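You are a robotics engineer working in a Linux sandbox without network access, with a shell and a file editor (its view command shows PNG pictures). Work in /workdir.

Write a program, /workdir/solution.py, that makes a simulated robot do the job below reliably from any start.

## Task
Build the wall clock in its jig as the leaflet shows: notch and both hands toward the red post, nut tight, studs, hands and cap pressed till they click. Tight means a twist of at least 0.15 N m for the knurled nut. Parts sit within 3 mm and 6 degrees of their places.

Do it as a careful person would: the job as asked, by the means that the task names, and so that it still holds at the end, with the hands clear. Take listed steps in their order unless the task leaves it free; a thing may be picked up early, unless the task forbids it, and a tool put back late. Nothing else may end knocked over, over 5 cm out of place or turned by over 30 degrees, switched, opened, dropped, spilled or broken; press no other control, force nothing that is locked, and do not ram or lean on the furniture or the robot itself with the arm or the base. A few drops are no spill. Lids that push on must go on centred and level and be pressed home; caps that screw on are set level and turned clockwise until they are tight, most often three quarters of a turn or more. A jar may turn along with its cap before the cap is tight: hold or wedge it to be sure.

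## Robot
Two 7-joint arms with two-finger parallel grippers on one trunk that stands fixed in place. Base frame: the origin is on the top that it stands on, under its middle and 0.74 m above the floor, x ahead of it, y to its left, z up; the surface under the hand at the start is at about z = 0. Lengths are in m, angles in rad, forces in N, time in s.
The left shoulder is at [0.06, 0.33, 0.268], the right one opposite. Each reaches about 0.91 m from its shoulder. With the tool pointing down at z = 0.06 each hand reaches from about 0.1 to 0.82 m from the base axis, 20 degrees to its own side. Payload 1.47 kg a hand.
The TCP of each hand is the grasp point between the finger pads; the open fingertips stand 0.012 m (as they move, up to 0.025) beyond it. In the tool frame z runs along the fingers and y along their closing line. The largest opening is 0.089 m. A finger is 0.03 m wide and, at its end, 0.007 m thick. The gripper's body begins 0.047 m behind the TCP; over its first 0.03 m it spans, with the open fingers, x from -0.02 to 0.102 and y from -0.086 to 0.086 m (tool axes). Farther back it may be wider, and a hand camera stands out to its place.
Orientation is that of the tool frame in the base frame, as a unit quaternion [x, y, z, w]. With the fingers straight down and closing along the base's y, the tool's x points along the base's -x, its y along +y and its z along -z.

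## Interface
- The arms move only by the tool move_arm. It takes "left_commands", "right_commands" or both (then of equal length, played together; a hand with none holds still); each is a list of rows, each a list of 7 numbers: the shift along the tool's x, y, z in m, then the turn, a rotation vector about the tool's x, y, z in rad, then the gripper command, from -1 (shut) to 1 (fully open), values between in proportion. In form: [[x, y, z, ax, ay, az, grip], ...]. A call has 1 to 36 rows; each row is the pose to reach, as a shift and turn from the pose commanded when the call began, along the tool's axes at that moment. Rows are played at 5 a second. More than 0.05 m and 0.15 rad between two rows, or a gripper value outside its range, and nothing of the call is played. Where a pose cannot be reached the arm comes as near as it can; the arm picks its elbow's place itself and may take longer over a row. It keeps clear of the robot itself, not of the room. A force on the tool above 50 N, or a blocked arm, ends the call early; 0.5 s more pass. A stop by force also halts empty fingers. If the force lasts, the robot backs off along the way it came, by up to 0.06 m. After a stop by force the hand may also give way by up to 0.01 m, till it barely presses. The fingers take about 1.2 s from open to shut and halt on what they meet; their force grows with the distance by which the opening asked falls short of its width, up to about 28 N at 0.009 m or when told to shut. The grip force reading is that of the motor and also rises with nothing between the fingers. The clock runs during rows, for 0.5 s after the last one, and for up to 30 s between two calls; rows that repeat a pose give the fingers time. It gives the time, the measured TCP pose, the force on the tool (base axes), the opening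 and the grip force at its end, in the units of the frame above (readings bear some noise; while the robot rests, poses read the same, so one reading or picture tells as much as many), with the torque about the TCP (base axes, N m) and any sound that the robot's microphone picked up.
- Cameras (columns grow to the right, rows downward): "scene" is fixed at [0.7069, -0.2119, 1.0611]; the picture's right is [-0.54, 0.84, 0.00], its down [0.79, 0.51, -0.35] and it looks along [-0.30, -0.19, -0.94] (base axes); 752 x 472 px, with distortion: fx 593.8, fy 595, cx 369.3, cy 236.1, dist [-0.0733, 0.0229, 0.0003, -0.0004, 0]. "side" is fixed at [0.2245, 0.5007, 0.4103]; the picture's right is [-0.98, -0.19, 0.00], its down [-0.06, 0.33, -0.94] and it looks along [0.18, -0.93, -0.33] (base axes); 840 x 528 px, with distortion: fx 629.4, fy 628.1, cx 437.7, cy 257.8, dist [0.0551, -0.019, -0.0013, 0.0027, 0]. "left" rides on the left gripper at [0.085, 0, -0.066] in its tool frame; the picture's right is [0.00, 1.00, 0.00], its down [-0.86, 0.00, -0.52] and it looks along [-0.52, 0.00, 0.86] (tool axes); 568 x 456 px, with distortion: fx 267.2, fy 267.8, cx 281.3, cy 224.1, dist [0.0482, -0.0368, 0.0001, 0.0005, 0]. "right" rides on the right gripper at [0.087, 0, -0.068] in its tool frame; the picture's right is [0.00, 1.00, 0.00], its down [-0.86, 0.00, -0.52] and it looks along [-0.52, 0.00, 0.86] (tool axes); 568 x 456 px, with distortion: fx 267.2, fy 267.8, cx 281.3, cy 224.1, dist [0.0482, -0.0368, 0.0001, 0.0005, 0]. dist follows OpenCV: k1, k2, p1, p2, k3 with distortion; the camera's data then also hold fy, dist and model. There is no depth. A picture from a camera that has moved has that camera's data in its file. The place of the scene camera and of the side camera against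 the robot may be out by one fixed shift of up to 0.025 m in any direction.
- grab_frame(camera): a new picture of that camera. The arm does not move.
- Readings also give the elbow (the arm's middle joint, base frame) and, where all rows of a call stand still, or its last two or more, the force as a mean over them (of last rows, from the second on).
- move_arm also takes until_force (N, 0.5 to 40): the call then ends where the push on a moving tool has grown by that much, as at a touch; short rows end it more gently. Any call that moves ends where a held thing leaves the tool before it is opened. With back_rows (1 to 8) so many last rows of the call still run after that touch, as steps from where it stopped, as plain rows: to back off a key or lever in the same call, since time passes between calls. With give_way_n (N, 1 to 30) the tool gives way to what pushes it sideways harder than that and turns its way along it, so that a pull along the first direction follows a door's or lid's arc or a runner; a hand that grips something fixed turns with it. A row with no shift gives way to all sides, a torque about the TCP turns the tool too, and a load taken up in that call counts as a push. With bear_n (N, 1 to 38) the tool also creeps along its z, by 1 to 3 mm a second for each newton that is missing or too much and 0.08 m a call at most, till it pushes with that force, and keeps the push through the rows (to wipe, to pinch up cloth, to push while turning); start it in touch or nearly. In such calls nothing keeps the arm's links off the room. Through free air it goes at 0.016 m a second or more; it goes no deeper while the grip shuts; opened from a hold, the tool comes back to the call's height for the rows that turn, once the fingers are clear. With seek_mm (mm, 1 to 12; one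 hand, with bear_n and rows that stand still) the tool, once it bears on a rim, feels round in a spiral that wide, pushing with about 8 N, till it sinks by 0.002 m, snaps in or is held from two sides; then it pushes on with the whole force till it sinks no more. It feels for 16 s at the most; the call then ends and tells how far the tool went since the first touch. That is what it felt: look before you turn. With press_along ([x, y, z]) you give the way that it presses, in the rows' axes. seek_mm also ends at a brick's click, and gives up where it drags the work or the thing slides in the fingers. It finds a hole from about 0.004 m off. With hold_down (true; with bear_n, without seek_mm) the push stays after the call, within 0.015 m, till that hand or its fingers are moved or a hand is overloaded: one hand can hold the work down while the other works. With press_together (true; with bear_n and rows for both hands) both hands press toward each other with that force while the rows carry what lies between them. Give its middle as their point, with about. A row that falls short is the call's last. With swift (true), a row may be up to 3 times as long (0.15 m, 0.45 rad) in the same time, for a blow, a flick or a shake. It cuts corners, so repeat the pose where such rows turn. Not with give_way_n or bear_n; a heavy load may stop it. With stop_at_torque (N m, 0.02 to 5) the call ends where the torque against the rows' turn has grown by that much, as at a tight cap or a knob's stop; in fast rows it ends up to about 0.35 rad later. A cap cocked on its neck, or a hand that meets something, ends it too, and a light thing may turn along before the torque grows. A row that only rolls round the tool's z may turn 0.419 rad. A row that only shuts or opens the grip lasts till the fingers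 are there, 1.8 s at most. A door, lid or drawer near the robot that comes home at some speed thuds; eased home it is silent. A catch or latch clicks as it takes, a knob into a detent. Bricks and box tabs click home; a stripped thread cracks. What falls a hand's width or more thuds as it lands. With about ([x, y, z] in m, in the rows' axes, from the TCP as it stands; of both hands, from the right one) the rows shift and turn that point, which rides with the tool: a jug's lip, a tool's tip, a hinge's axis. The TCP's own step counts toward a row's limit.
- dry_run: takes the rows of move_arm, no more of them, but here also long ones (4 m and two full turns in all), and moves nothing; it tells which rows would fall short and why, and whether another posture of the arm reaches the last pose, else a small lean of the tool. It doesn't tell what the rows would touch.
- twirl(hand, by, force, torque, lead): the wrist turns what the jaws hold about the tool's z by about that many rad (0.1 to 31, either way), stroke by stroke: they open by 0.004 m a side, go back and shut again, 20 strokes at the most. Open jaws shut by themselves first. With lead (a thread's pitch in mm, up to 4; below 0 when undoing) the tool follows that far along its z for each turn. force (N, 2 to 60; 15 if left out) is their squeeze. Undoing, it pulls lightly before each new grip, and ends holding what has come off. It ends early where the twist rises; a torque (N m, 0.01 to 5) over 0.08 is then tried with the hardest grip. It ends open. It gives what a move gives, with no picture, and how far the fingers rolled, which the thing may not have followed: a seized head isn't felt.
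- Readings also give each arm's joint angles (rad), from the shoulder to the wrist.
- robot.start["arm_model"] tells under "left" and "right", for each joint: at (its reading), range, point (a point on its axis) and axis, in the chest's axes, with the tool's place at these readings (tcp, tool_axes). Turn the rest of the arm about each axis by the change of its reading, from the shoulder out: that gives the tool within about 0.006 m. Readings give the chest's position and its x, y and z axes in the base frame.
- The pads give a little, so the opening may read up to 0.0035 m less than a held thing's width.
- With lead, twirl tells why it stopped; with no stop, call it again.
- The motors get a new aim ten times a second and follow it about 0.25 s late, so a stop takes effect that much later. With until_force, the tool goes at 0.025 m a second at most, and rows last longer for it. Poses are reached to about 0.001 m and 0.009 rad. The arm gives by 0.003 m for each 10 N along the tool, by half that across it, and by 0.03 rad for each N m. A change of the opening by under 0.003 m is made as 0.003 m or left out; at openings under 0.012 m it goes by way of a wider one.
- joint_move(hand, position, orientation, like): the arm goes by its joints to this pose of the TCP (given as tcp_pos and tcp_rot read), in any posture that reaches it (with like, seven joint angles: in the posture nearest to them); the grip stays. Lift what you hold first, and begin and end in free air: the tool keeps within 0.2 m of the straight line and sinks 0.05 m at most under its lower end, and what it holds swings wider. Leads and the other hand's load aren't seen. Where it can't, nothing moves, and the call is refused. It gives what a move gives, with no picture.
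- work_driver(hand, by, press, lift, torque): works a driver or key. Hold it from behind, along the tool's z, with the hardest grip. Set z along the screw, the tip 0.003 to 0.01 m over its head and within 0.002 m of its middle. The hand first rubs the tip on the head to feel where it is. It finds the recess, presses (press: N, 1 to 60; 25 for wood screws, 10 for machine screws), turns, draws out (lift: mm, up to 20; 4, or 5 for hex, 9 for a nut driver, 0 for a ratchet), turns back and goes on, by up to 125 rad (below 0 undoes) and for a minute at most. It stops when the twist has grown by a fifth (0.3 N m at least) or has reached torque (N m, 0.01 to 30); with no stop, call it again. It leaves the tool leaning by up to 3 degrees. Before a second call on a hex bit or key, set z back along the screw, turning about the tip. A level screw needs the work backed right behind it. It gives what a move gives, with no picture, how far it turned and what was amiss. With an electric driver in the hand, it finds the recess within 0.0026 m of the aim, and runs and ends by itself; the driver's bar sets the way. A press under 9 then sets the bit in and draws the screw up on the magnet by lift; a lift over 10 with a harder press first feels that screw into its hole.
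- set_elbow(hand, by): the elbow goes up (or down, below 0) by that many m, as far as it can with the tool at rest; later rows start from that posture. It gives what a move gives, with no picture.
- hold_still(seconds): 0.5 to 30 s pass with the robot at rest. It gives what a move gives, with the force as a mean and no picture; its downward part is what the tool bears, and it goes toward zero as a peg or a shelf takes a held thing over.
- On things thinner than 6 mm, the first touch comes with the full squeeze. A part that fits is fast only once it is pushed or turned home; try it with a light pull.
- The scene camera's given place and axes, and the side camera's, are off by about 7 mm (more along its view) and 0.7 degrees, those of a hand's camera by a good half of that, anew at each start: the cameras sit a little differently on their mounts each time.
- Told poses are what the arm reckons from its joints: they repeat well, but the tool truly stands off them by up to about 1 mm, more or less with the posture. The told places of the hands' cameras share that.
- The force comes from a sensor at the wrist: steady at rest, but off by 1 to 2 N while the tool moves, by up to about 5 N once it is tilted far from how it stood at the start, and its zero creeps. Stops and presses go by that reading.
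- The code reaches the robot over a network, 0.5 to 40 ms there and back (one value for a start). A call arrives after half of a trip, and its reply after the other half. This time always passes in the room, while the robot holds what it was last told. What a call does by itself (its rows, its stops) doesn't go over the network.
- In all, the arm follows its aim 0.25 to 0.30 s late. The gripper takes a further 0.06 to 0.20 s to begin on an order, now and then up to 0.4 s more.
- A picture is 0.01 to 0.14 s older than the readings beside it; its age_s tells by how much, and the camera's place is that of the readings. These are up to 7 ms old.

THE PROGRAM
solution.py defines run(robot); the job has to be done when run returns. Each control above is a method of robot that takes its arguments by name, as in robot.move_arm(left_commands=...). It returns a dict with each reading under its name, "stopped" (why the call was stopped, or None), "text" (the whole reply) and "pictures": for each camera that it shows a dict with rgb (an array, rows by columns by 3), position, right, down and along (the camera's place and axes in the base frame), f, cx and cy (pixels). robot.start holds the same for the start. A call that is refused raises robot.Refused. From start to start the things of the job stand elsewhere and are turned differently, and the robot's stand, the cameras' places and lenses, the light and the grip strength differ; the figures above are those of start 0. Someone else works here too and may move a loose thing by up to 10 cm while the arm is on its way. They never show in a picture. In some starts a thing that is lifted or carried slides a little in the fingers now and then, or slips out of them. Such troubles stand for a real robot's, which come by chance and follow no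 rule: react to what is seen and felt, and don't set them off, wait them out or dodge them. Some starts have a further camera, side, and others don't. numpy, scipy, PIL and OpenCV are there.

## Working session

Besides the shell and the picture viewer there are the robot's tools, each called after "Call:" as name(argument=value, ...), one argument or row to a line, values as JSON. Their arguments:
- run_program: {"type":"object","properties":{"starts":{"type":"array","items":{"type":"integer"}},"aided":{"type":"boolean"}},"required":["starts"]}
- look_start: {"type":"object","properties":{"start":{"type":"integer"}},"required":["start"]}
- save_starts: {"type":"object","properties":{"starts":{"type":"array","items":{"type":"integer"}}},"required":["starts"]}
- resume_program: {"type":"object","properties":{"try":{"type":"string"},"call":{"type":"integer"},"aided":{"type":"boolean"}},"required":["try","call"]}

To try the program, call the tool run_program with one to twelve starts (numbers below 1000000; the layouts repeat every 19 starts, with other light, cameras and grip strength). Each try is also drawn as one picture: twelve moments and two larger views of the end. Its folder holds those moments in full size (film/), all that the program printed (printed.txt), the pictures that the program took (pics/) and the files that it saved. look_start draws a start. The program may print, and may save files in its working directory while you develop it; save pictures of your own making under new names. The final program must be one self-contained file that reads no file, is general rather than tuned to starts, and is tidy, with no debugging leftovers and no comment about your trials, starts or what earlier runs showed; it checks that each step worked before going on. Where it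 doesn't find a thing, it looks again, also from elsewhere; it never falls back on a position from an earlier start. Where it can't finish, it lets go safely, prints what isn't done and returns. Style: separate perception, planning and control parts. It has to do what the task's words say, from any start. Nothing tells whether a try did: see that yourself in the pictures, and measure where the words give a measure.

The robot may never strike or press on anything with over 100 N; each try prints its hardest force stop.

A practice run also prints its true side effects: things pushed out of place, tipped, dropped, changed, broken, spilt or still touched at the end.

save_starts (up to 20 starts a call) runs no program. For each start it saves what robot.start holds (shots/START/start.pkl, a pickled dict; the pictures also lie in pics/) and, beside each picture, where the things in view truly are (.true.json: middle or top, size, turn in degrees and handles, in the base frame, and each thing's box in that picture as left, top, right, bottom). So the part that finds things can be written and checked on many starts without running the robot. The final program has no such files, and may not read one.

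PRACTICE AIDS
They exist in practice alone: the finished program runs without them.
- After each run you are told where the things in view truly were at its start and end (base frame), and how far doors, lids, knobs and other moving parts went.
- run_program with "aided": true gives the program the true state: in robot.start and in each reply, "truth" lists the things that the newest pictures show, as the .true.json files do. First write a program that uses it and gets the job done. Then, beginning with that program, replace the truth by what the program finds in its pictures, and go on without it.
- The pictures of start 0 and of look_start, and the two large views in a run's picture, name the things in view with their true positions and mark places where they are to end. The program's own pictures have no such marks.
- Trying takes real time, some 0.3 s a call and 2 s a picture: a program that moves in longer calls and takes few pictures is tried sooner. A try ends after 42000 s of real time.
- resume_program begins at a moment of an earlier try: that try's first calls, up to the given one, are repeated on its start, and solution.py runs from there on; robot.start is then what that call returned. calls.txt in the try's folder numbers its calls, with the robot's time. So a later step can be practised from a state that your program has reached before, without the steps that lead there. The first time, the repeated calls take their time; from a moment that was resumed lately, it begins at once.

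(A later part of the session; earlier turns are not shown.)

```bash
cd /workdir && cat src/30_planning.py
```

```text
# ======================================================================================================================
# Planning
# ======================================================================================================================

class Kinematics:
    """Forward and inverse kinematics of one arm, for many postures at a time."""

    def __init__(self, start, side):
        model = start["arm_model"][side]
        chest = make_pose(start["chest position"], np.array(start["chest axes"], float).T)
        self.reference = np.array(model["at"], float)
        self.limits = np.array(model["range"], float)
        self.points = place(chest, model["point"])
        self.axes = unit(np.array(model["axis"], float) @ chest[:3, :3].T)
        self.shoulder = self.points[0]
        self.tool = chest @ make_pose(model["tcp"], Rotation.from_matrix(np.array(model["tool_axes"]).T).as_matrix())
        self.cross = np.cross(self.axes[:, None], -np.eye(3))

    @cached_property
    def link_balls(self):
        """Spheres that fill the links: each one's joint, its centre in the reference posture and its radius."""
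        shoulder, elbow, wrist = self.points[[0, 3, 5]]
        upper_arm, forearm = self.points[2] - shoulder, self.axes[4] * ((elbow - wrist) @ self.axes[4])
        beside_shoulder, beside_wrist = self.axes[[1, 5]] * np.sign(self.axes[0, 2])  # the arms are mirror images
        return [*[(1, shoulder + 0.085 * beside_shoulder + share * upper_arm, 0.052) for share in (0.0, 0.21, 0.43)],
                *[(2, shoulder + share * upper_arm, 0.075) for share in (0.4, 0.7)],
                (3, elbow, 0.105), (3, wrist + 0.85 * forearm, 0.075), (4, wrist + 0.6 * forearm, 0.06),
                (4, wrist + 0.44 * forearm - 0.025 * beside_wrist, 0.052),
                *[(4, wrist + share * forearm - 0.058 * beside_wrist, 0.042) for share in (0.3, 0.15)],
                *[(5, wrist + share * beside_wrist, 0.048) for share in (-0.045, 0.0, 0.04)],
                (5, (wrist + place(self.tool, -0.2 * Z)) / 2 + 0.02 * beside_wrist, 0.04)]

    def links(self, postures):
        """How each link has moved away from the reference posture: (n, 7, 4, 4)."""
        angles = (np.atleast_2d(postures) - self.reference)[..., None, None]
        steps = np.tile(np.eye(4), (len(angles), 7, 1, 1))
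        steps[..., :3, :3] += np.sin(angles) * self.cross + (1 - np.cos(angles)) * (self.cross @ self.cross)
        steps[..., :3, 3] = self.points - np.einsum("njab,jb->nja", steps[..., :3, :3], self.points)
        for joint in range(1, 7):
            steps[:, joint] = steps[:, joint - 1] @ steps[:, joint]
        return steps

    def forward(self, postures):
        return self.links(postures)[:, 6] @ self.tool

    def balls(self, postures, tool_balls):
        """Centres (n, m, 3) and radii (m) of the spheres that fill the arm's links and then the tool."""
        links = self.links(postures)
        tools = links[:, 6] @ self.tool
        on_links = np.stack([links[:, j, :3, :3] @ point + links[:, j, :3, 3] for j, point, _ in self.link_balls], 1)
        on_tool = np.einsum("nab,mb->nma", tools[:, :3, :3], tool_balls[:, :3]) + tools[:, None, :3, 3]
        return np.concatenate([on_links, on_tool], 1), np.r_[[r for _, _, r in self.link_balls], tool_balls[:, 3]]

    def jacobian(self, links, tips):
        """How the joints move and turn the tool's tip; turns count as the way of a point 0.25 m out."""
        axes = np.einsum("njab,jb->nja", links[..., :3, :3], self.axes)
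        points = np.einsum("njab,jb->nja", links[..., :3, :3], self.points) + links[..., :3, 3]
        return np.concatenate([np.cross(axes, tips[:, None] - points), 0.25 * axes], 2).transpose(0, 2, 1)

    def compliance(self, posture):
        """The matrix that tells how far the TCP shifts and turns under a force and a torque."""
        scale = np.repeat([1, 4], 3)[:, None]
        jacobian = self.jacobian(self.links(posture), self.forward(posture)[:, :3, 3])[0] * scale
        return 1.35e-3 * jacobian @ jacobian.T + np.diag(np.repeat([2.2e-4, 0.03], 3))

    def solve(self, targets, seeds, steps=45, settle=0.12):
        """Postures for the target poses, from one seed each, and whether they reach them."""
        postures = np.array(seeds, float)
        low, high = self.limits.T
        for step in range(steps):
            links = self.links(postures)
            tools = links[:, 6] @ self.tool
            error = np.c_[targets[:, :3, 3] - tools[:, :3, 3],
                          0.25 * turn_of(targets[:, :3, :3] @ tools[:, :3, :3].transpose(0, 2, 1))]
            jacobian = self.jacobian(links, tools[:, :3, 3])
            wish = np.maximum(low + 0.45 - postures, 0) - np.maximum(postures - high + 0.45, 0)
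            wish[:, 2] -= settle * (postures[:, 2] - seeds[:, 2])
            wish *= step < steps - 8
            rest = error - np.einsum("nij,nj->ni", jacobian, wish)
            weights = np.linalg.solve(jacobian @ jacobian.transpose(0, 2, 1) + 2e-4 * np.eye(6), rest[..., None])
            change = wish + (jacobian.transpose(0, 2, 1) @ weights)[..., 0]
            change /= np.maximum(1, np.abs(change).max(1, keepdims=True) / 0.4)
            postures = np.clip(postures + change, low + 0.08, high - 0.08)
        return postures, np.linalg.norm(error, axis=1) < 5e-4

    def seeds(self, target):
        """Elbow-up postures that face the target, with the wrist set in various ways."""
        wrist = place(target, (0, 0, -0.25)) - self.shoulder
        facing = np.arctan2(wrist[1], wrist[0]) * np.sign(self.axes[0, 2])
        wrists = [(0.0, 1.2)] if target[2, 2] < -0.8 else [(0.0, 1.2), (0.0, -0.6), (1.5, 1.2), (-1.5, 1.2)]
        shapes = [(0.0, 0.1, swivel, 2.0, roll, pitch) for swivel in (0.0, -0.7, 0.7) for roll, pitch in wrists]
        if np.hypot(*wrist[:2]) < 0.3:  # close in, the hand hangs under the forearm
            shapes += [(-side * 1.2 * swivel, -0.4, side * swivel, 2.7, -side * (3.1 - swivel), -0.7)
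                       for side in (-1, 1) for swivel in (0.4, 0.8)]
        return np.array([(facing + shape[0], *shape[1:], spin) for shape in shapes for spin in (-2.0, 0.0, 2.0)])


class Planner:
    """Finds postures and joint paths that keep the arm, the gripper and its load clear of the room."""

    LINK_MARGIN = 0.012

    def __init__(self, kinematics):
        self.kinematics = kinematics
        shoulder = kinematics.shoulder
        self.own_base = [Column(shoulder, 0.068, 0, 0.17), Ball(shoulder, 0.105)]
        self.no_hand_zone = [Column(shoulder, 0.072, 0, 0.17), Column(shoulder, 0.089, 0.05, 0.17), Ball(shoulder, 0.137)]

    def gaps(self, postures, tool_balls, solids):
        """In each posture, the gap between each sphere and the solids, and last the least gap to the arm's own base."""
        centres, radii = self.kinematics.balls(postures, tool_balls)
        hand = len(self.kinematics.link_balls)
        wrist = hand - 6
        radii[:hand] += self.LINK_MARGIN
        own = np.c_[distance_to(self.own_base, centres[:, wrist:hand]), distance_to(self.no_hand_zone, centres[:, hand:])]
        return np.c_[distance_to(solids, centres) - radii, (own - radii[wrist:]).min(1)]

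    def strain(self, postures):
        """How awkward postures are: elbow swung out, joints near their limits, arm stretched."""
        low, high = self.kinematics.limits.T
        room = np.minimum(postures - low, high - postures)
        return (0.6 * postures[:, 2] ** 2 + 12 * (np.maximum(0.45 - room, 0) ** 2).sum(1)
                + 6 * np.maximum(0.75 - postures[:, 3], 0) ** 2)

    def postures(self, chains, tool_balls, solids, near, margin=0.0, travel_cost=0.03):
        """For each chain of poses that the arm is to pass in one sweep: (cost, postures), or (inf, None)."""
        chains = np.array(chains)
        seeds = [self.kinematics.seeds(chain[0]) for chain in chains]
        owner = np.repeat(np.arange(len(chains)), [len(group) for group in seeds])
        postures, cost, found = np.concatenate(seeds), np.zeros(len(owner)), []
        for stage in range(chains.shape[1]):
            before = postures
            postures, good = self.kinematics.solve(chains[owner, stage], before, steps=20 if stage else 45)
            if stage:
                good &= np.abs(postures - before).max(1) < 1.0
            if good.any():
                good[good] = self.gaps(postures[good], tool_balls, solids).min(1) > margin
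            found = [earlier[good] for earlier in found + [postures]]
            owner, postures = owner[good], postures[good]
            cost = np.maximum(cost[good], self.strain(postures))
            if not len(owner):
                return [(np.inf, None)] * len(chains)
        cost += travel_cost * np.abs(found[0] - near).sum(1)
        best = [(np.inf, None)] * len(chains)
        for index in np.argsort(-cost):
            best[owner[index]] = (cost[index], [stage[index] for stage in found])
        return best

    def path(self, start, goal, tool_balls, solids, loaded, roam, margin=0.012):
        """Postures between which straight joint moves lead from start to goal, or None. `roam` allows for detours."""
        ceiling = max(self.kinematics.forward([start, goal])[:, 2, 3].max() + 0.1, 0.55)
        gaps = self.gaps(np.array([start, goal]), tool_balls, solids) - 0.001
        at_start, at_goal = np.minimum(gaps, np.maximum(gaps.min(1, keepdims=True), 0))

        def free(first, last):
            line = np.linspace(first, last, int(np.abs(last - first).max() / 0.035) + 2)
            needed = np.minimum(margin, np.minimum(at_start + 0.02 * np.abs(line - start).max(1, keepdims=True),
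                                                   at_goal + 0.02 * np.abs(line - goal).max(1, keepdims=True)))
            return (self.kinematics.forward(line[::3])[:, 2, 3].max() < ceiling
                    and bool(np.all(self.gaps(line, tool_balls, solids) > needed)))

        route = self.low_path(start, goal, free) if loaded else None
        if route is not None:
            return route
        if free(start, goal):
            return [start, goal]
        for rise in (0.04, 0.1, 0.18, 0.28):
            ends = np.array([start, goal])
            above, reached = self.kinematics.solve(make_pose(rise * Z) @ self.kinematics.forward(ends), ends)
            route = [start, *above[reached], goal]
            if all(free(*leg) for leg in zip(route, route[1:])):
                return self.shorten(route, free)
        return self.explore(start, goal, free) if roam else None

    def low_path(self, start, goal, free):
        """A route on which the TCP goes nearly straight and no higher than it must, as suits carrying, or None."""
        line = np.linspace(start, goal, int(np.abs(goal - start)[:6].max() / 0.5) + 4)
        tools = self.kinematics.forward(line)
        first, last = tools[[0, -1], :3, 3]
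        for height in max(first[2], last[2]) + np.array([0.0, 0.025, 0.05, 0.09]):
            def low_and_free(*leg):
                points = self.kinematics.forward(np.linspace(*leg, 7))[:, :3, 3]
                bulge = np.linalg.norm((points - np.linspace(points[0], points[-1], 7))[:, :2], axis=1).max()
                return points[:, 2].max() < height + 0.025 and bulge < 0.06 and free(*leg)

            shares = np.linspace(0, 1, len(line) - 2)[:, None]
            tools[1:-1, :3, 3] = (first + shares * (last - first)) * (1, 1, 0) + height * Z
            postures, reached = self.kinematics.solve(tools[1:-1], line[1:-1])
            route = [start, *postures[reached], goal]
            if all(np.abs(leg[1] - leg[0])[:6].max() < 1.2 and low_and_free(*leg) for leg in zip(route, route[1:])):
                return self.shorten(route, low_and_free)
        return None

    def explore(self, start, goal, free):
        """Grows a random tree from either end until the two meet."""
        random = np.random.default_rng(0)
        low, high = self.kinematics.limits.T
        low = np.maximum(low + 0.1, np.minimum(start, goal) - 0.9)
        high = np.minimum(high - 0.1, np.maximum(start, goal) + 0.9)
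        trees = [[[start]], [[goal]]]
        for attempt in range(700):
            mine, other = trees[attempt % 2], trees[1 - attempt % 2]
            aim = random.uniform(low, high)
            branch = min(mine, key=lambda route: np.linalg.norm(route[-1] - aim))
            node = branch[-1] + (aim - branch[-1]) * min(1, random.uniform(0.2, 1.0) / np.linalg.norm(aim - branch[-1]))
            if not free(branch[-1], node):
                continue
            mine.append(branch + [node])
            partner = min(other, key=lambda route: np.linalg.norm(route[-1] - node))
            if free(node, partner[-1]):
                route = mine[-1] + partner[::-1]
                return self.shorten(route[::-1] if attempt % 2 else route, free)
        return None

    @staticmethod
    def shorten(route, free):
        short, index = [route[0]], 0
        while index < len(route) - 1:
            index = next(ahead for ahead in range(len(route) - 1, index, -1)
                         if ahead == index + 1 or free(route[index], route[ahead]))
            short.append(route[index])
        return short
```

```bash
cd /workdir && cat src/32_bench.py src/34_grasps.py
```

```text
def viewpoint(target, distance, azimuth, elevation):
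    """The tool pose from which the hand camera sees a target, well clear of the fingers in the picture."""
    tool = hand_down(np.zeros(3), azimuth, np.pi / 2 - elevation - CAMERA_SLANT + 0.21)
    eye = target + distance * (heading(azimuth) * np.cos(elevation) + Z * np.sin(elevation))
    return shifted(tool, eye - place(tool, CAMERA_PLACE))


def other_sides(view, target):
    """Azimuths from which a target looks clearly different than it does in a view."""
    away = view.eye - target
    return np.arctan2(away[1], away[0]) + np.array([1.0, -1.0, 1.5, -1.5, 2.1, -2.1])


def gripper_solids(tools, opening):
    """The spheres of the gripper, at these poses, that come near the bench top."""
    balls = gripper_balls(opening)
    return [Ball(centre, radius) for tool in tools for centre, radius in zip(place(tool, balls[:, :3]), balls[:, 3])
            if centre[2] - radius < 0.04]


def leaflet_solid(leaflet, spare=0.0):
    length = LEAFLET_TOP * np.hypot(1, LEAFLET_SLOPE)
    return Box.spanning(leaflet @ make_pose(turn=np.arctan(LEAFLET_SLOPE) * Y),
                        (-0.003, -LEAFLET_HALF_WIDTH - 0.005 - spare, 0), (0.2, LEAFLET_HALF_WIDTH + 0.005 + spare, length + 0.01))


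class Bench:
    """What is known of the things on the bench. The work area is laid out in the jig's frame."""

    AREA_LOW, AREA_HIGH = (-0.31, -0.58), (0.31, 0.4)
    OUTSKIRTS = [((0.23, -0.62), (0.48, 0.4)), ((-0.33, -0.9), (0.48, -0.52))]  # where a dropped part may roll to

    def __init__(self, jig):
        self.jig = self.shaft = jig
        self.board = self.leaflet = self.stand = None
        self.face = None  # while it lies on its stand
        self.dial = None  # the face once it is in the jig
        self.stack = []  # the parts that are on the shaft
        self.studs = []  # the holes that have a stud in them
        self.waiting = {}  # poses of the parts that came on the board
        self.loose = []
        self.reserved = []  # space that loose parts have to stay out of
        self.other_arm = []
        self.surprises = []  # where the arm has met something that is not on the map

    @property
    def face_seat(self):
        """The pose of the face's underside with its hole on the shaft and its notch round the red post.

        The shaft gives a little and the post does not, so the face keeps toward the side where the notch has room."""
        middle = (self.shaft[:3, 3] + place(self.jig, -0.001 * X)) / 2
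        toward = place(self.jig, (*RED_POST, 0)) - middle
        return flat_pose(*middle[:2], np.arctan2(toward[1], toward[0]), FACE.seat)

    def seat_face(self):
        """Enters the face as lying in the jig."""
        self.face, self.reserved, self.dial = None, [], shifted(self.face_seat, FACE_THICKNESS * Z)

    def place_board(self, board):
        """Enters the parts board; if it has been entered before, what lies on it has moved along."""
        if self.board is None:
            self.waiting = {part: board @ flat_pose(*part.slot, RIDGE_TOP) for part in BOARD_PARTS}
        else:
            shift = board @ inverse(self.board)
            self.waiting = {part: shift @ pose if self.on_board(pose[:3, 3]) else pose for part, pose in self.waiting.items()}
            for item in self.loose:
                item.pose = shift @ item.pose if self.on_board(item.centre) else item.pose
        self.board = board

    def on_board(self, point):
        below = point * (1, 1, 0) + BOARD_TOP / 2 * Z
        return point[2] > BOARD_TOP - 0.002 and board_solids(self.board)[0].distance(below) < 0

    def hole(self, index, turn=0.0):
        """The pose of a stud in a hole; its x points outward, and then turned by `turn`."""
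        return self.dial @ make_pose(STUD_HOLES[index]) @ flat_pose(0, 0, index * np.pi / 2 + turn)

    @property
    def open_holes(self):
        return [index for index in range(len(STUD_HOLES)) if index not in self.studs]

    def seat(self, part):
        return shifted(self.shaft, part.seat * Z)

    @property
    def fittings(self):
        """The solids of what has been mounted above the face."""
        solids = [solid for part in self.stack if part.seat > FACE.seat for solid in part_solids(part, self.seat(part))]
        top = FACE.seat + FACE_THICKNESS + STUD_BODY.height + 0.001
        return solids + [Column(self.hole(index)[:2, 3], STUD_BODY.width / 2, FACE.seat, top) for index in self.studs]

    def room(self):
        """The bench top, the robot's trunk, and the space round the work area, which is taken to be occupied."""
        return [Box.spanning(np.eye(4), (-2, -2, -1), (2, 2, 0)),
                Box.spanning(make_pose(0.11 * Z, -POLE_LEAN * Y), (-0.024, -0.024, 0), (0.024, 0.024, 1)),
                Column(np.zeros(2), 0.052, 0, 0.085),
                Box.spanning(np.eye(4), (-0.13, -0.032, 0.08), (0.072, 0.032, 0.112)),
                Box.spanning(np.eye(4), (-0.5, -0.15, 0.7), (-0.03, 0.15, 2)),
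                Box.spanning(self.jig, (0.46, -2, 0), (1, 2, 2)), Box.spanning(self.jig, (-1, -2, 0), (1, -1.17, 2)),
                Box.spanning(self.jig, (-0.1, 0.42, 0), (1, 2, 0.06)), Box.spanning(self.jig, (-0.12, 0.58, 0), (1, 2, 0.3))]

    def things(self, but=None):
        """The things of the job, apart from the loose parts."""
        solids = jig_solids(self.jig) + self.fittings
        solids += [solid for part, pose in self.waiting.items() if part is not but for solid in part_solids(part, pose)]
        if self.board is not None and self.board is not but:
            solids += board_solids(self.board)
        if self.leaflet is not None:
            solids.append(leaflet_solid(self.leaflet))
        if self.stand is not None:
            solids.append(Column(self.stand, STAND_RADIUS, 0, STAND_TOP + 0.006 * (self.face is None)))
        for face in (self.face, self.dial):
            if face is not None and face is not but:
                solids.append(Column(face[:2, 3], FACE_RADIUS, face[2, 3] - FACE_THICKNESS, face[2, 3]))
        return solids

    def obstacles(self, but=None, spare=0.0):
        """All that the arm has to keep clear of, with this much room to spare at the leaflet."""
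        solids = self.room() + self.things(but) + self.other_arm + self.surprises
        solids += [item.ball for item in self.loose if item is not but]
        if self.leaflet is None:
            solids.append(leaflet_solid(self.jig @ flat_pose(0.12, 0), 0.15))
        elif spare:
            solids.append(leaflet_solid(self.leaflet @ flat_pose(-spare, 0), spare))
        if self.board is None or self.stand is None:
            solids.append(Box.spanning(self.jig, (*self.AREA_LOW, 0), (*self.AREA_HIGH, 0.05)))
        return solids

    def level(self, points, under_face=False):
        """The height of the surface on which a loose part would lie at these points."""
        points = np.asarray(points, float)
        level = np.zeros(points.shape[:-1])
        for solid in jig_solids(self.jig)[:1] + (board_solids(self.board)[:1] if self.board is not None else []):
            inside = solid.distance(points * (1, 1, 0) + solid.pose[2, 3] * Z) < 0
            level = np.where(inside, 2 * solid.half[2], level)
        if self.dial is None or under_face:
            return level
        on_face = np.linalg.norm((points - self.dial[:3, 3])[..., :2], axis=-1) < FACE_RADIUS
        return np.where(on_face, self.dial[2, 3], level)

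    def gap_under(self, part, pose):
        """How far a flat part at this pose is from anything that could bear it."""
        return distance_to(self.room()[:1] + self.things(part), place(pose, part.corners)).min()

    def resting(self, part, pose):
        """The measured pose of a flat part, made level if it nearly is, and brought down onto what bears it."""
        if pose[2, 2] > np.cos(0.06 if part.blade else 0.12):
            pose = flat_pose(*pose[:2, 3], yaw_of(pose), place(pose, part.middle)[2] - part.height / 2)
        return shifted(pose, -np.clip(self.gap_under(part, pose), -0.003, 0.003) * Z)

    def level_under(self, item):
        """The height of the surface that a loose part rests on; it may be higher than that under its middle."""
        points = item.centre + np.array([(0, 0, 0), *ring(0.004, 0)])
        levels = np.r_[self.level(points), self.level(points, under_face=True)]
        return float(levels[np.argmin(np.abs(levels - item.body.underside(item.pose)))])

    def neighbours(self, item):
        return [other.ball for other in self.loose if other is not item]

    def readiness(self, item):
        """Parts that lie on the face come first, then those that have been tried least and have most room."""
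        room = float(distance_to(self.neighbours(item) + self.things(), item.centre))
        return (item.centre[2] > POST_TOP) * 2.5 - item.attempts + room

    def crowding(self, tools, opening):
        """How many loose parts the gripper would run into at these poses."""
        solids = gripper_solids(tools, opening)
        return sum(distance_to(solids, item.centre) < item.body.reach + 0.003 for item in self.loose)

    def reserve(self, passes):
        self.reserved = [ball for tool, opening in passes for ball in gripper_solids([tool], opening)]

    def surface(self, cell, low=AREA_LOW, high=AREA_HIGH, under_face=False):
        """A grid of points on the surfaces of a part of the work area."""
        steps = [np.arange(start, end, cell) for start, end in zip(low, high)]
        grid = place(self.jig, np.stack(np.meshgrid(*steps, [0.0], indexing="ij"), -1)[:, :, 0])
        grid[..., 2] = self.level(grid, under_face)
        return grid

    def in_the_way(self, item):
        """Whether a loose part lies where the face would hinder its pick, or where the hand has to pass."""
        room = 0.17 if item.body is STUD_BODY else 0.135
        return (np.linalg.norm((item.centre - self.jig[:3, 3])[:2]) < room
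                or distance_to(self.reserved, item.centre) < item.body.reach + 0.006)

    def free_spots(self, near, shoulder):
        """Open spots on the bench top, within easy reach, at which to put a loose part down; the nearest first."""
        spots = self.surface(0.02, (-0.24, -0.52), (0.3, 0.36)).reshape(-1, 3)
        solids = self.obstacles()[1:] + [Column(shoulder, 0.068, 0, 1)]
        reach = np.linalg.norm((spots - shoulder)[:, :2], axis=1)
        spots = spots[(distance_to(solids + self.reserved, spots + 0.008 * Z) > 0.042) & (distance_to(solids, spots + 0.17 * Z) > 0.11)
                      & (np.linalg.norm(spots - self.jig[:3, 3], axis=1) > 0.19) & (reach > 0.27) & (reach < 0.72)]
        return spots[np.argsort(np.linalg.norm(spots - near, axis=1))]


# ----------------------------------------------------------------------------------------------------------------------
# Grasps
# ----------------------------------------------------------------------------------------------------------------------

TIP = fingertip(0.015)
ALL_ROUND = np.arange(12) * np.pi / 6
PAD_END = TIP - 0.002
STUD_OFFSET = -0.0115  # a stud is held at the pads' edge, so that its pin stands clear of the fingers


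@dataclass
class Grasp:
    tool: np.ndarray
    width: float  # of the part between the pads
    gap: float = 0.011  # by how much more the jaws are open before they shut
    cost: float = 0.0
    spare: float = 0.001  # the fingertips feel for what the part lies on and stay this far off it; None if they don't
    from_above: bool = False  # whether the hand comes straight down rather than along its fingers

    @property
    def way(self):
        return -Z if self.from_above else self.tool[:3, 2]

    def back(self, distance):
        return shifted(self.tool, -distance * self.way)

    def chain(self):
        """Above the part, and at the part with enough lift for the clearance from its support not to count."""
        return [self.back(0.025), shifted(self.tool, 0.0025 * Z)]

    def likeness(self, other):
        """1 if the fingers stand as in the other grasp; near 0 if they are elsewhere or turned by half a radian."""
        step = inverse(self.tool) @ other.tool
        return np.exp((abs(step[1, 1]) + step[2, 2] - 2) / 0.04 - (np.linalg.norm(step[:3, 3]) / 0.02) ** 2)

    def following(self, old, new):
        """The grasp after its part has turned out to lie at the new pose rather than the old one."""
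        tool = turned(self.tool, old[:3, 3], turn_of(new @ inverse(old)) * Z)
        return replace(self, tool=shifted(tool, (new - old)[:3, 3] * (1, 1, 0)))


def fingers_at(point, yaw, lean=0.0, offset=0.0):
    """The tool pose that has a point between the fingertips, `offset` from their middle toward the camera."""
    return hand_down(point, yaw, lean) @ make_pose((-offset, 0, -TIP))


def lowest_corner(tool):
    return place(tool, [(-FINGER_HALF_WIDTH, 0, TIP), (FINGER_HALF_WIDTH, 0, TIP)])[:, 2].min()


def squared(held):
    """The pose of a part in the tool frame once the pads have centred it and turned its flanks to themselves."""
    axis = held[:3, 2]
    if abs(axis[1]) > 0.7:
        return held
    return shifted(turned(held, held[:3, 3], np.cross(axis, unit(axis * (1, 0, 1)))), -held[1, 3] * Y)


def distinct(grasps, count, step):
    """The best grasps that differ by about this step in how the hand is turned."""
    chosen = {}
    for grasp in sorted(grasps, key=lambda grasp: grasp.cost):
        chosen.setdefault(tuple(np.round(grasp.tool[:3, ::2] / step).flat), grasp)
    return list(chosen.values())[:count]


def part_grasps(part, pose, solids, awkward=False):
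    """The grasps of a flat part, however it lies, that bring the pads far enough down its edges.

    The pads end short of the fingertips, so on a bare surface only the corners of far-leaning fingers get a hold.
    For a part in an `awkward` place, more turns, offsets and openings of the hand are tried."""
    solids = [solid for solid in solids if solid.distance(pose[:3, 3]) < 0.2]
    if part is not HANGER:
        solids += part_solids(part, pose)[1:]
    slants = [(0.0, 0.0), (-0.2, -0.009), (0.2, 0.009), (-0.6, -0.013), (0.6, 0.013), (-1.15, -0.0214)]
    slants += [(0.0, -0.011), (0.0, 0.011), (-0.9, -0.0165)] * awkward
    turns = np.arange(24) * np.pi / 12 if awkward else ALL_ROUND
    if part is HANGER or (part.blade and not awkward):
        turns = ALL_ROUND[::6]
    tilted_washer = not part.blade and abs(pose[2, 2]) < 0.9999
    along = np.arctan2(pose[1, 2], pose[0, 2]) if tilted_washer else np.arctan2(-pose[0, 1], pose[1, 1])
    sinks = np.linspace(0, max(part.height / 2 - part.tips, 0.0025), 9)
    skew_cost = (2 if pose[2, 2] > 0 else 12) * bool(part.blade)  # rolled about its blade, a hand ends up on its side
    width, grasps = 2 * part.radius, []
    for gap in (0.012, 0.005)[:1 + awkward]:
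        balls = np.r_[gripper_balls(width + gap), gripper_balls(width)[:56]]
        for (rank, x), turn, (lean, offset) in itertools.product(enumerate(part.grips), turns, slants):
            edge = place(pose, x * X + np.linspace(0, part.height, 21)[:, None] * Z)
            tool = fingers_at(edge[10], along + turn, lean, offset)
            tool = shifted(tool, (edge[10, 2] - lowest_corner(tool)) * Z)
            centres = place(tool, balls[:, :3]) - np.r_[-0.02, -0.01, sinks][:, None, None] * Z
            free = int(np.cumprod((distance_to(solids, centres) - balls[:, 3]).min(1) > -0.0005).sum()) - 2
            if free <= 0:
                continue
            tool, grounded = shifted(tool, -sinks[free - 1] * Z), free < len(sinks)
            across, upward, ahead = place(inverse(tool), edge).T
            hold = part.height * np.mean((np.abs(across) < FINGER_HALF_WIDTH) & (ahead < PAD_END))
            if hold > 0.0006:
                cost = (2.2 * abs(lean) ** 0.5 + 1500 * max(0.0018 - hold, 0) + 0.5 * grounded + 0.2 * rank
                        + 30 * abs(offset) * (lean == 0) + 1.0 * (gap < 0.01)
                        + skew_cost * abs(np.sin(turn)) + 3 * abs(upward[-1] - upward[0]) / part.height)
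                grasps.append(Grasp(tool, width, gap, cost, 0.0 if grounded else None, True))
    return distinct(grasps, 70, 0.4) if awkward else distinct(grasps, 14, 0.1)


def mounting_grasps(item, level):
    """The grasps in which a loose part can be mounted; there are none if it lies the wrong way."""
    foot = item.centre * (1, 1, 0) + (level + 0.001) * Z
    if item.body is STUD_BODY:
        along = np.arctan2(item.axis[1], item.axis[0])
        tools = [fingers_at(foot, along, 0, STUD_OFFSET)] if abs(item.axis[2]) < 0.15 else []
    else:
        tools = [fingers_at(foot + 0.001 * Z, yaw) for yaw in ALL_ROUND] if item.axis[2] > 0.98 else []
    return [Grasp(tool, item.body.width) for tool in tools]


def regrasp(body, pose):
    """A grasp in which a loose part could be mounted once it has been let go at this pose and has come to rest."""
    axis = pose[:3, 2] * (1, 1, 0) + 1e-6 * X if body is STUD_BODY else Z
    return mounting_grasps(Item(body, axis_pose(body, place(pose, body.middle), axis)), 0.004)[0]


def bites(item):
    """The ways for the jaws to shut on a loose part: yaws, turns away from them, line of touch, width and cost."""
    body, along = item.body, np.arctan2(item.axis[1], item.axis[0])
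    flank = place(item.pose, np.linspace(0, body.height, 21)[:, None] * Z)
    if abs(item.axis[2]) > 0.97:
        yield [0.0], np.arange(48) * np.pi / 24, flank, body.width, np.zeros(48)
    else:
        turns = np.array([0, -0.2, 0.2, -0.4, 0.4] if body is STUD_BODY else [0.0])
        yield [along, along + np.pi], turns, flank, body.width, 2 * np.abs(turns)
    if body is STUD_BODY and abs(item.axis[2]) < 0.15:
        ends = place(item.pose, (body.height - STUD_PIN) / 2 * Z) + np.linspace(-0.002, 0.002, 9)[:, None] * Z
        yield [along - np.pi / 2, along + np.pi / 2], np.zeros(1), ends, body.height + STUD_PIN, np.full(1, 0.8)


def shifting_grasps(item, level, gap, solids):
    """The best grasps of any kind, the jaws open by `gap` more than the part is wide, that keep the gripper clear."""
    solids = [solid for solid in solids if solid.distance(item.centre) < 0.3]
    best_offset = STUD_OFFSET if item.body is STUD_BODY and abs(item.axis[2]) > 0.97 else 0.0
    leans = np.outer((0.3, 0.6, 0.85, 1.05), (-1, 1)).ravel().tolist() + [0.0]
    offsets = np.outer((0.006, 0.0105, 0.013), (-1, 1)).ravel().tolist() + [0.0]
    grasps = []
    for yaws, turns, touch, width, turn_costs in bites(item):
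        middle, balls = touch.mean(0), gripper_balls(width + gap)
        spins = np.array([turned(np.eye(4), middle, turn * Z) for turn in turns])
        for yaw, lean, offset, lift in itertools.product(yaws, leans, offsets, (0.001, 0.003, 0.005)):
            tool = fingers_at(middle, yaw, lean, offset)
            tool = tool @ make_pose(Z * (lowest_corner(tool) - level - lift) / np.cos(lean))
            x, _, z = place(inverse(tool), touch).T
            on_pads = (np.abs(x) < FINGER_HALF_WIDTH - 0.002) & (z < PAD_END)
            hold = np.linalg.norm(touch[-1] - touch[0]) * np.mean(on_pads)
            if hold > 0.0035:
                tools = spins @ tool
                centres = np.einsum("nab,mb->nma", tools[:, :3, :3], balls[:, :3]) + tools[:, None, :3, 3] + 0.0025 * Z
                clearances = (distance_to(solids, centres) - balls[:, 3]).min(1)
                costs = (0.8 * abs(lean) + 25 * abs(offset - best_offset) + 150 * max(0.007 - hold, 0) + turn_costs
                         + 500 * np.maximum(0.0035 - clearances, 0) + 0.0075 / gap)
                grasps += [Grasp(tools[index], width, gap, costs[index]) for index in np.flatnonzero(clearances > 0.0002)]
    return distinct(grasps, 60, 0.4)


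def setting_down(thing, held):
    """The best two ways (cost, tool pose) to set a part down at the origin so that it comes to rest rightly."""
    options = []
    for lean in np.arange(-23, 17) * 0.05:
        tool = hand_down(np.zeros(3), 0.0, lean)
        tool = shifted(tool, -place(tool @ held, thing.middle))
        underside, tilt = thing.underside(tool @ held), np.arccos(np.clip((tool @ held)[2, 2], -1, 1))
        floor = min(underside, lowest_corner(tool))
        if thing is STUD_BODY:
            tilt = max(abs(np.pi / 2 - tilt) - 0.45 * (abs(held[2, 2]) > 0.8), 0)
        elif thing not in (CAP_BODY, HOUR, MINUTE):
            tilt = min(tilt, np.pi - tilt)
        options.append((6 * tilt + 150 * (underside - floor) + 0.1 * abs(lean), shifted(tool, -floor * Z)))
    return sorted(options, key=lambda option: option[0])[:2]


def righting_costs(grasps, thing, pose):
    """For each grasp of a part that lies at the pose, how hard it would be to set it down the right way."""
    return np.array([setting_down(thing, squared(inverse(grasp.tool) @ pose))[0][0] for grasp in grasps])


@dataclass
class Pinch:
    """A way to take the face by its rim: at an angle from the notch, with the tool's y up (1) or down (-1)."""
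    angle: float
    side: int

    OPENING, DEPTH, PITCH, TILT, CARRY = 0.018, 0.016, np.radians(22), np.radians(8), 0.122

    def tool(self, face, pitch=0.0, depth=DEPTH):
        out, up = heading(self.angle), self.side * Z
        rim = out * FACE_RADIUS - FACE_THICKNESS / 2 * Z
        flat = make_pose(rim + out * (TIP - depth), np.array([np.cross(out, up), up, -out]).T)
        return face @ turned(flat, rim, pitch * np.cross(out, Z))

    def scoop(self, face, share):
        """The stand is too low for a level hand, so the hand comes in pitched and tips the face up to meet it."""
        out = heading(self.angle)
        tipped = face @ turned(np.eye(4), -out * STAND_RADIUS - FACE_THICKNESS * Z, share * self.TILT * np.cross(out, Z))
        return self.tool(tipped, (1 - share) * self.PITCH)

    def chain(self, face, seat):
        """From before the face on its stand to behind the face on its seat."""
        lifted, over = (shifted(pose, (self.CARRY - pose[2, 3]) * Z) for pose in (face, seat))
        halfway = flat_pose(*(lifted + over)[:2, 3] / 2, yaw_of(lifted + over), self.CARRY)
        return [self.tool(face, self.PITCH, -0.015), self.scoop(face, 0), self.scoop(face, 1),
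                self.tool(lifted), self.tool(halfway), *self.ending(seat)]

    def ending(self, seat):
        """Over the seat, on it, and drawn back from it."""
        face = shifted(seat, FACE_THICKNESS * Z)
        return [self.tool(shifted(face, (self.CARRY - face[2, 3]) * Z)), self.tool(face), self.tool(face, depth=-0.008)]


def notch_hook(face, turn, height, side, flip, lean):
    """The tool pose that has one finger of the jaws, open by 0.05, in the notch of a face turned on its stand."""
    upright = hand_down((0.1095, side * 0.0285, fingertip(0.05) + height), flip)
    leaning = turned(upright, (0.0945, 0, height), lean * Y)
    return face @ flat_pose(0, 0, turn) @ flat_pose(0.007 * max(-lean, 0), 0) @ leaning


class HoleSearch:
    """Works out how a held part is off from the places and heights at which it was stopped on its way down.

    Each barrier is given by the height of its top, its x in the part's frame and the play that the part has on it.
    A part that rests on a barrier may seem to be lower than that by `give`."""

    def __init__(self, barriers, spreads, give=0.0025):
        self.barriers, self.give = sorted(barriers, reverse=True), give
        random = np.random.default_rng(0)
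        self.errors = random.normal(size=(4000, 3)) * spreads * random.choice([1, 2, 4], (4000, 1))
        self.weights = np.exp(-0.3 * np.linalg.norm(self.errors / np.maximum(spreads, 1e-9), axis=1))

    def is_through(self, height):
        return height < self.barriers[-1][0] - self.give

    def explains(self, height):
        return any(abs(top - height) < 0.0018 for top, _, _ in self.barriers)

    def chances(self, offsets):
        """For each barrier, error and offset (x, y, yaw), the chance of passing."""
        x, y, yaw = np.moveaxis(self.errors + np.asarray(offsets)[..., None, :], -1, 0)
        return np.array([0.5 + 0.47 * np.tanh((play + 0.0002 - np.hypot(x, y + arm * yaw)) / 0.0003) for _, arm, play in self.barriers])

    def stopped(self, offset, height):
        """Takes a stop into account and tells the offset to try next."""
        index = int(np.argmin([abs(top - height) for top, _, _ in self.barriers]))
        chances = self.chances(offset)
        self.weights = self.weights * chances[:index].prod(0) * (1 - chances[index])
        self.weights /= self.weights.sum()
        trials = -self.errors[np.random.default_rng(0).choice(len(self.errors), 150, p=self.weights)]
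        return trials[np.argmax(self.chances(trials).prod(0) @ self.weights)]


def shaft_barriers(hole, seat):
    """The steps of the shaft that a part with this hole has to pass."""
    return [(top, 0.0, max(hole - radius, 0.0003)) for radius, top in SHAFT_STEPS if top > seat + 0.002]
```

```bash
cd /workdir && cat src/47_scout.py
```

```text
class Scout:
    """Takes the hand camera where it is needed to find and measure things, and enters them on the bench's map."""

    def __init__(self, rig):
        self.rig, self.bench = rig, rig.bench
        self.missing = [STUD_BODY] * 4 + [NUT_BODY, CAP_BODY]  # loose parts that have yet to be found
        self.scene_mount, self.scene_quality = None, 0.45

    def calibrate(self):
        """Measures the jig and, with it, how the hand camera sits on its mount. Gives the views that it took."""
        rig, bench, views = self.rig, self.bench, []
        overview = rig.look_at(place(bench.jig, (0.02, 0, 0.11)), 0.24, elevations=(1.4, 1.2))
        if overview is not None:
            turns = np.radians(np.arange(-15, 16, 1.5))
            bench.jig = search([overview], JIG_MARKS, (-0.07, -0.07), (0.07, 0.07), turns, bench.jig, 0.003)[0][1]
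        first = yaw_of(rig.arm.pose)
        for quarter in range(4):
            azimuths = first + quarter * np.pi / 2 + np.array([0.0, -0.3, 0.3])
            aside = (0.045 - 0.03 * quarter) * heading(azimuths[0] + np.pi / 2)
            target = place(bench.jig, (0.012, 0.012, 0.068)) + aside
            views.append(rig.look_at(target, 0.19, azimuths, (1.3, 1.05) if quarter % 2 else (0.95, 1.2)))
        views = [view for view in views if view is not None]
        if len(views) >= 3:
            guess = best_turn(views, jig_outline(), bench.jig, np.radians(np.arange(-21, 22, 3)), 27, jig_solids)
            if self.adopt_calibration(*calibrate(views, guess)):
                return views
        raise Trouble("the jig could not be measured")

    def adopt_calibration(self, mount, jig, support):
        log('calib', mm(mount[:3, 3]), np.degrees(turn_of(mount)), mm(jig[:3, 3]), np.degrees(yaw_of(jig)), support)  #DBG
        if support > 0.7:
            self.rig.mount, self.bench.jig, self.bench.shaft = mount, jig, jig
        return support > 0.7

    def survey(self, views=(), low=Bench.AREA_LOW, high=Bench.AREA_HIGH, sweep=0):
        """Adds views from above until the open spots of a part of the work area have been seen twice.

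        Each later sweep looks from other sides and from lower down."""
        bench, rig, views = self.bench, self.rig, list(views)
        solids = rig.screens() + ([leaflet_solid(bench.jig @ flat_pose(0.25, 0))] if bench.leaflet is None else [])
        spots = bench.surface(0.025, low, high, sweep == 2).reshape(-1, 3) + 0.012 * Z
        spots = spots[distance_to(solids, spots) > 0.005]
        targets = [np.linspace(start + 0.13, end - 0.13, int((end - start) / 0.18) + 1) for start, end in zip(low, high)]
        poses = [viewpoint(place(bench.jig, target), 0.3 - 0.04 * min(sweep, 1), azimuth + 0.4 * sweep, (1.4, 1.05, 0.8)[sweep % 3])
                 for azimuth in np.arange(6) * np.pi / 3 for target in lattice(*targets, 0.0)]
        poses = [pose for pose, cost in zip(poses, rig.rate([[pose] for pose in poses], 0.015)[0]) if cost < 1.8]

        def covered(view):
            return view.sees(spots, solids, 0.004) & (np.linalg.norm(spots - view.eye, axis=1) < 0.42)

        example = views[0] if views else rig.view()
        covers = [covered(example.moved_to(pose)) for pose in poses]
        seen = sum(covered(view) * 1 for view in views) + np.zeros(len(spots))
        for _ in range(10):
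            gains = np.array([np.mean(cover * np.select([seen == 0, seen == 1], [1.0, 0.4])) for cover in covers])
            if gains.max(initial=0) < 0.02:
                break
            picks = np.argsort(-gains)[:8]
            index = rig.go([[poses[pick]] for pick in picks], 0.015, -4 * gains[picks] / gains.max(), roam=False)
            if index is not None:
                views.append(rig.view())
                seen += covers[picks[index]]
                log('survey', gains[picks[index]], np.mean(seen == 0), np.mean(seen == 1))  #DBG
            for pick in sorted(picks if index is None else picks[[index]], reverse=True):
                del poses[pick], covers[pick]
        return views

    def take_stock(self, views):
        """Finds the leaflet, the parts board, the face and the loose parts."""
        bench = self.bench
        for sweep in range(3):
            views = self.survey(views if sweep == 0 else (), sweep=sweep)
            if sweep == 0 and not self.adopt_calibration(*calibrate(views, bench.jig, (4, 0))):
                views = [view.remounted(self.rig.mount) for view in views]
            if bench.leaflet is None:
                leaflet, support = find_leaflet(views, bench.jig, jig_solids(bench.jig))
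                log('leaflet', mm(place(inverse(bench.jig), leaflet[:3, 3])), support)  #DBG
                bench.leaflet = leaflet if support > 0.3 else None
            if bench.board is None:
                self.enter_board(views)
            if bench.face is None:
                self.enter_face(views)
            if bench.board is not None and bench.face is not None:
                self.enter_items(views, bench.surface(0.002))
                if not self.missing or sweep > 0:
                    return
        raise Trouble("the parts board or the clock face was not found")

    def enter_board(self, views, low=Bench.AREA_LOW, high=Bench.AREA_HIGH):
        bench = self.bench
        board, support = find_board(views, bench.jig, low, high, jig_solids(bench.jig), bench.waiting or BOARD_PARTS, bench.board)
        log('board', mm(place(inverse(bench.jig), board[:3, 3])), np.degrees(yaw_of(inverse(bench.jig) @ board)), support)  #DBG
        if support > 0.45:
            bench.place_board(board)

    def enter_face(self, views):
        bench = self.bench
        face, support = find_face(views, bench.jig, Bench.AREA_LOW, Bench.AREA_HIGH, jig_solids(bench.jig))
        log('face', mm(place(inverse(bench.jig), face[:3, 3])), np.degrees(yaw_of(inverse(bench.jig) @ face)), support)  #DBG
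        if support > 0.55:
            bench.face = face
            bench.stand = face[:2, 3] if bench.stand is None else bench.stand

    def enter_items(self, views, grid):
        items = find_items(views, grid, self.rig.screens(), self.missing, self.bench.loose)
        for item in items:
            self.bench.loose.append(item)
            self.missing.remove(item.body)
        log('missing', [body.name for body in self.missing])  #DBG
        return items

    def enter_part(self, views, grid, part):
        """Looks closely where the views may show a flat part; if it stands on its rim, it is tipped over."""
        bench = self.bench
        solids = self.rig.screens(bench.board) + [item.ball for item in bench.loose]
        for guess in match_part(views, grid, solids, part)[:3]:
            middle = place(guess, part.middle)
            views = self.rig.look_twice(middle, 0.17, (1.25, 1.05))
            corner = place(inverse(bench.jig), middle)[:2] - 0.06
            closer = match_part(views, bench.surface(0.001, corner, corner + 0.12, middle[2] < POST_TOP), solids, part)
            if len(views) < 2 or not closer:
                continue
            pose, support = locate_part(views, closer[0], self.rig.screens(), part)
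            in_sight = np.mean([view.sees(place(pose, part.corners), self.rig.screens()) for view in views])
            log('stray', part.name, mm(place(inverse(bench.jig), pose[:3, 3])), pose[:3, 2], support, in_sight, mm(bench.gap_under(part, pose)))  #DBG
            _tell(self.rig, part, pose)  #DBG
            if support > 0.6 and in_sight > 0.5 and abs(bench.gap_under(part, pose)) < 0.004:
                bench.waiting[part] = bench.resting(part, pose)
                return
            if part in (RUBBER, HOUR, MINUTE):
                pose, overlap = locate_standing(views, closer[0], part)
                if overlap > 0.7:
                    self.rig.topple(part, pose)
                    return

    def look_for(self, thing, near=None):
        """Searches for a loose or a flat part, first round the point where it was last seen and then everywhere."""
        areas = [(Bench.AREA_LOW, Bench.AREA_HIGH, sweep) for sweep in range(3)] + [(*strip, 0) for strip in Bench.OUTSKIRTS]
        if near is not None:
            middle = place(inverse(self.bench.jig), near)[:2]
            areas = [(middle - 0.135, middle + 0.135, sweep) for sweep in range(3)] + areas
        count = self.missing.count(thing)
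        for low, high, sweep in areas:
            views, grid = self.survey((), low, high, sweep), self.bench.surface(0.002, low, high, sweep == 2)
            if isinstance(thing, Body):
                for item in self.enter_items(views, grid):
                    self.confirm(item)
            else:
                self.enter_part(views, grid, thing)
            if self.missing.count(thing) < count or thing in self.bench.waiting:
                return
        raise Trouble(f"a {thing.name} was not found")

    def track(self, part):
        """Finds a flat part that is not where it was: the whole board may have been moved, or the part alone."""
        bench = self.bench
        last, middle = bench.waiting[part][:3, 3], place(inverse(bench.jig), bench.board[:3, 3])[:2]
        self.enter_board(self.survey((), middle - 0.19, middle + 0.19), middle - 0.12, middle + 0.12)
        if np.linalg.norm(bench.waiting[part][:3, 3] - last) < 0.003:
            del bench.waiting[part]
            self.look_for(part, last)

    def confirm(self, item):
        """Measures a loose part from close by and tells whether it is there; if not, it counts as missing."""
        views = self.rig.look_twice(item.centre, 0.15, (1.1, 1.35, 0.8))
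        if not views:
            return True
        level, solids = self.bench.level_under(item), self.rig.screens() + self.bench.neighbours(item)
        pose, mismatch = locate_body(views, item.body, item.centre, level, solids, item.pose)
        if item.body is CAP_BODY and abs(pose[2, 2]) < 0.7:  # its hole shows only from the end
            azimuths = np.arctan2(pose[1, 2], pose[0, 2]) + np.add.outer((0, np.pi), (0, -0.3, 0.3)).ravel()
            views += filter(None, [self.rig.look_at(item.centre, 0.15, azimuths, (0.8,))])
            pose, mismatch = locate_cap(views, item.centre, level, solids)
        log('inspect', item.body.name, len(views), mm(place(pose, item.body.middle) - item.centre), pose[:3, 2], mismatch)  #DBG
        _tell(self.rig, item.body, pose)  #DBG
        if mismatch < MISMATCH_LIMIT:
            item.pose = pose
        else:
            self.bench.loose.remove(item)
            self.missing.append(item.body)
        return mismatch < MISMATCH_LIMIT

    def measure_face(self):
        """Measures the face on its stand from close by; if it is not where it was, searches for it."""
        bench = self.bench
        for sweep in range(3):
            views = self.rig.look_twice(bench.face[:3, 3] + 0.006 * Z, 0.21, (1.3, 1.1))
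            solids = self.rig.screens(bench.face)
            disc, _ = best_fit(views, disc_outline(), [bench.face], (0.01, 0.01, 0.001, 1e-6, 1e-6, 1e-6), solids)
            face, support = fit_face(views, turn_to_notch(views, disc, solids), solids)
            log('face', mm(place(inverse(bench.jig), face[:3, 3])), np.degrees(turn_of(inverse(bench.jig) @ face)), support)  #DBG
            _tell(self.rig, 'face', face)  #DBG
            if support > 0.6:
                bench.face = flat_pose(*face[:2, 3], yaw_of(face), face[2, 3])
                return
            self.enter_face(self.survey(sweep=sweep))
        raise Trouble("the clock face was not found on its stand")

    def measure_dial(self, views):
        """Measures the face in the jig and tells the share of its edges that was found."""
        bench = self.bench
        guess = shifted(bench.face_seat, FACE_THICKNESS * Z) if bench.dial is None else bench.dial
        load = [Ball(self.rig.load_pose[:3, 3], 0.013)] if self.rig.load else []
        solids = bench.fittings + jig_solids(bench.jig)[3:5] + load
        dial, support = fit_face(views, guess, solids, (0.002, 0.002, 0.002, 0.005, 0.005, 0.01), 4)
        log('dial', mm(place(inverse(bench.jig), dial[:3, 3])), np.degrees(turn_of(inverse(bench.jig) @ dial)), support)  #DBG
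        return dial, support

    def sight_shaft(self, stack):
        """Measures the shaft, on which the parts stand as high as `stack`, and gives the views that it took."""
        bench = self.bench
        views = self.rig.look_twice(bench.shaft[:3, 3] + (SHAFT_TIP + 0.003) * Z, 0.135, (1.0, 1.2, 0.85))
        if stack < SHAFT_TIP - 0.008:
            shaft, support = locate_shaft(views, bench.shaft, stack, [])
            log('shaft', mm(place(inverse(bench.jig), shaft[:3, 3])), support, len(views))  #DBG
            if support > 0.5 and len(views) == 2 and np.linalg.norm((shaft - bench.jig)[:2, 3]) < 0.003:
                bench.shaft = flat_pose(*shaft[:2, 3], yaw_of(bench.jig))
        return views

    def measure_seated(self, part):
        """How a part on the shaft lies relative to its seat, and the share of its edges that was found."""
        views, seat = self.sight_shaft(part.seat + part.height + 0.001), self.bench.seat(part)
        pose, support = locate_seated(views, seat, jig_solids(self.bench.shaft)[3:4], part)
        log('seated', part.name, mm(place(inverse(seat), pose[:3, 3])), np.degrees(turn_of(inverse(seat) @ pose)), support)  #DBG
        _tell(self.rig, part, seat)  #DBG
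        return inverse(seat) @ pose, support

    def align_scene_camera(self):
        """Corrects the fixed camera's place by the jig, if it now sees the jig better than before."""
        view, jig = View(self.rig.arm.picture("scene")), self.bench.jig
        _snap(self.rig, 'scene')  #DBG
        solids = jig_solids(jig) + self.rig.arm_solids()
        seen, support = fit_outline([view], jig_outline(), jig, solids, (0.02, 0.02, 0.015, 1e-6, 1e-6, 0.015), 24)
        quality = support * np.mean(view.sees(place(jig, ring(0.06, POST_TOP)), self.rig.arm_solids()))
        log('scene', mm((seen - jig)[:3, 3]), np.degrees(yaw_of(inverse(jig) @ seen)), support, quality)  #DBG
        if quality > self.scene_quality:
            self.scene_mount, self.scene_quality = inverse(view.told) @ jig @ inverse(seen) @ view.told, quality

    def sight_held_face(self):
        """Corrects the face's pose in the fingers if the fixed camera shows that it has slid."""
        rig = self.rig
        if self.scene_mount is None:
            return
        rig.arm.wait(0.5)
        view, expected = View(rig.arm.picture("scene"), self.scene_mount), rig.load_pose @ make_pose(FACE_THICKNESS * Z)
        _snap(self.rig, 'heldface')  #DBG
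        face, support = fit_face([view], expected, rig.arm_solids(), (0.005, 0.005, 1e-6, 1e-6, 1e-6, 0.05), 6)
        slide = inverse(expected) @ face
        log('held face', mm(slide[:3, 3]), np.degrees(yaw_of(slide)), support, 'at', mm(place(inverse(self.bench.jig), face[:3, 3])))  #DBG
        _tell(self.rig, 'face', expected)  #DBG
        if support > 0.6 and np.linalg.norm(slide[:2, 3]) + 0.1 * abs(yaw_of(slide)) > 0.002:
            rig.load.held = rig.load.held @ slide

    def sight_held_hand(self):
        """Corrects the turn of a clock hand in the fingers, if its blade shows clearly."""
        rig, view = self.rig, self.rig.view()
        turn, cover = locate_blade(view, rig.load_pose, rig.load.thing)
        log('in hand', rig.load.thing.name, [0, 0, float(np.degrees(turn))], cover)  #DBG
        _tell(rig, rig.load.thing, rig.load_pose)  #DBG
        if cover >= BLADE_COVER:
            rig.load.held = rig.load.held @ flat_pose(0, 0, turn)

    def sees_stud(self, index):
        """Whether a stud stands in this hole; where one view leaves doubt, it looks again from another side."""
        head, pose = Body("head", STUD_BODY.pieces[:1]), shifted(self.bench.hole(index), 0.001 * Z)
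        azimuths, seen = ALL_ROUND, False
        for _ in range(3):
            view = self.rig.look_at(place(pose, head.middle), 0.14, azimuths, (1.1, 1.3))
            if view is None:
                break
            patch = Patch(view, head, place(pose, head.middle), [])
            if patch.usable:
                fitted, mismatch = fit_body([patch], head, pose, (0.0003, 0.0003, 0.0005, 0.02, 0.02))
                log('stud', index, mm((fitted - pose)[:3, 3]), mismatch)  #DBG
                _tell(self.rig, STUD_BODY, pose)  #DBG
                if mismatch < 0.15 and patch.yellowness > 0.55 and np.linalg.norm((fitted - pose)[:3, 3]) < 0.0035:
                    return True
                seen = True
            azimuths = other_sides(view, pose[:3, 3])
        return not seen
```

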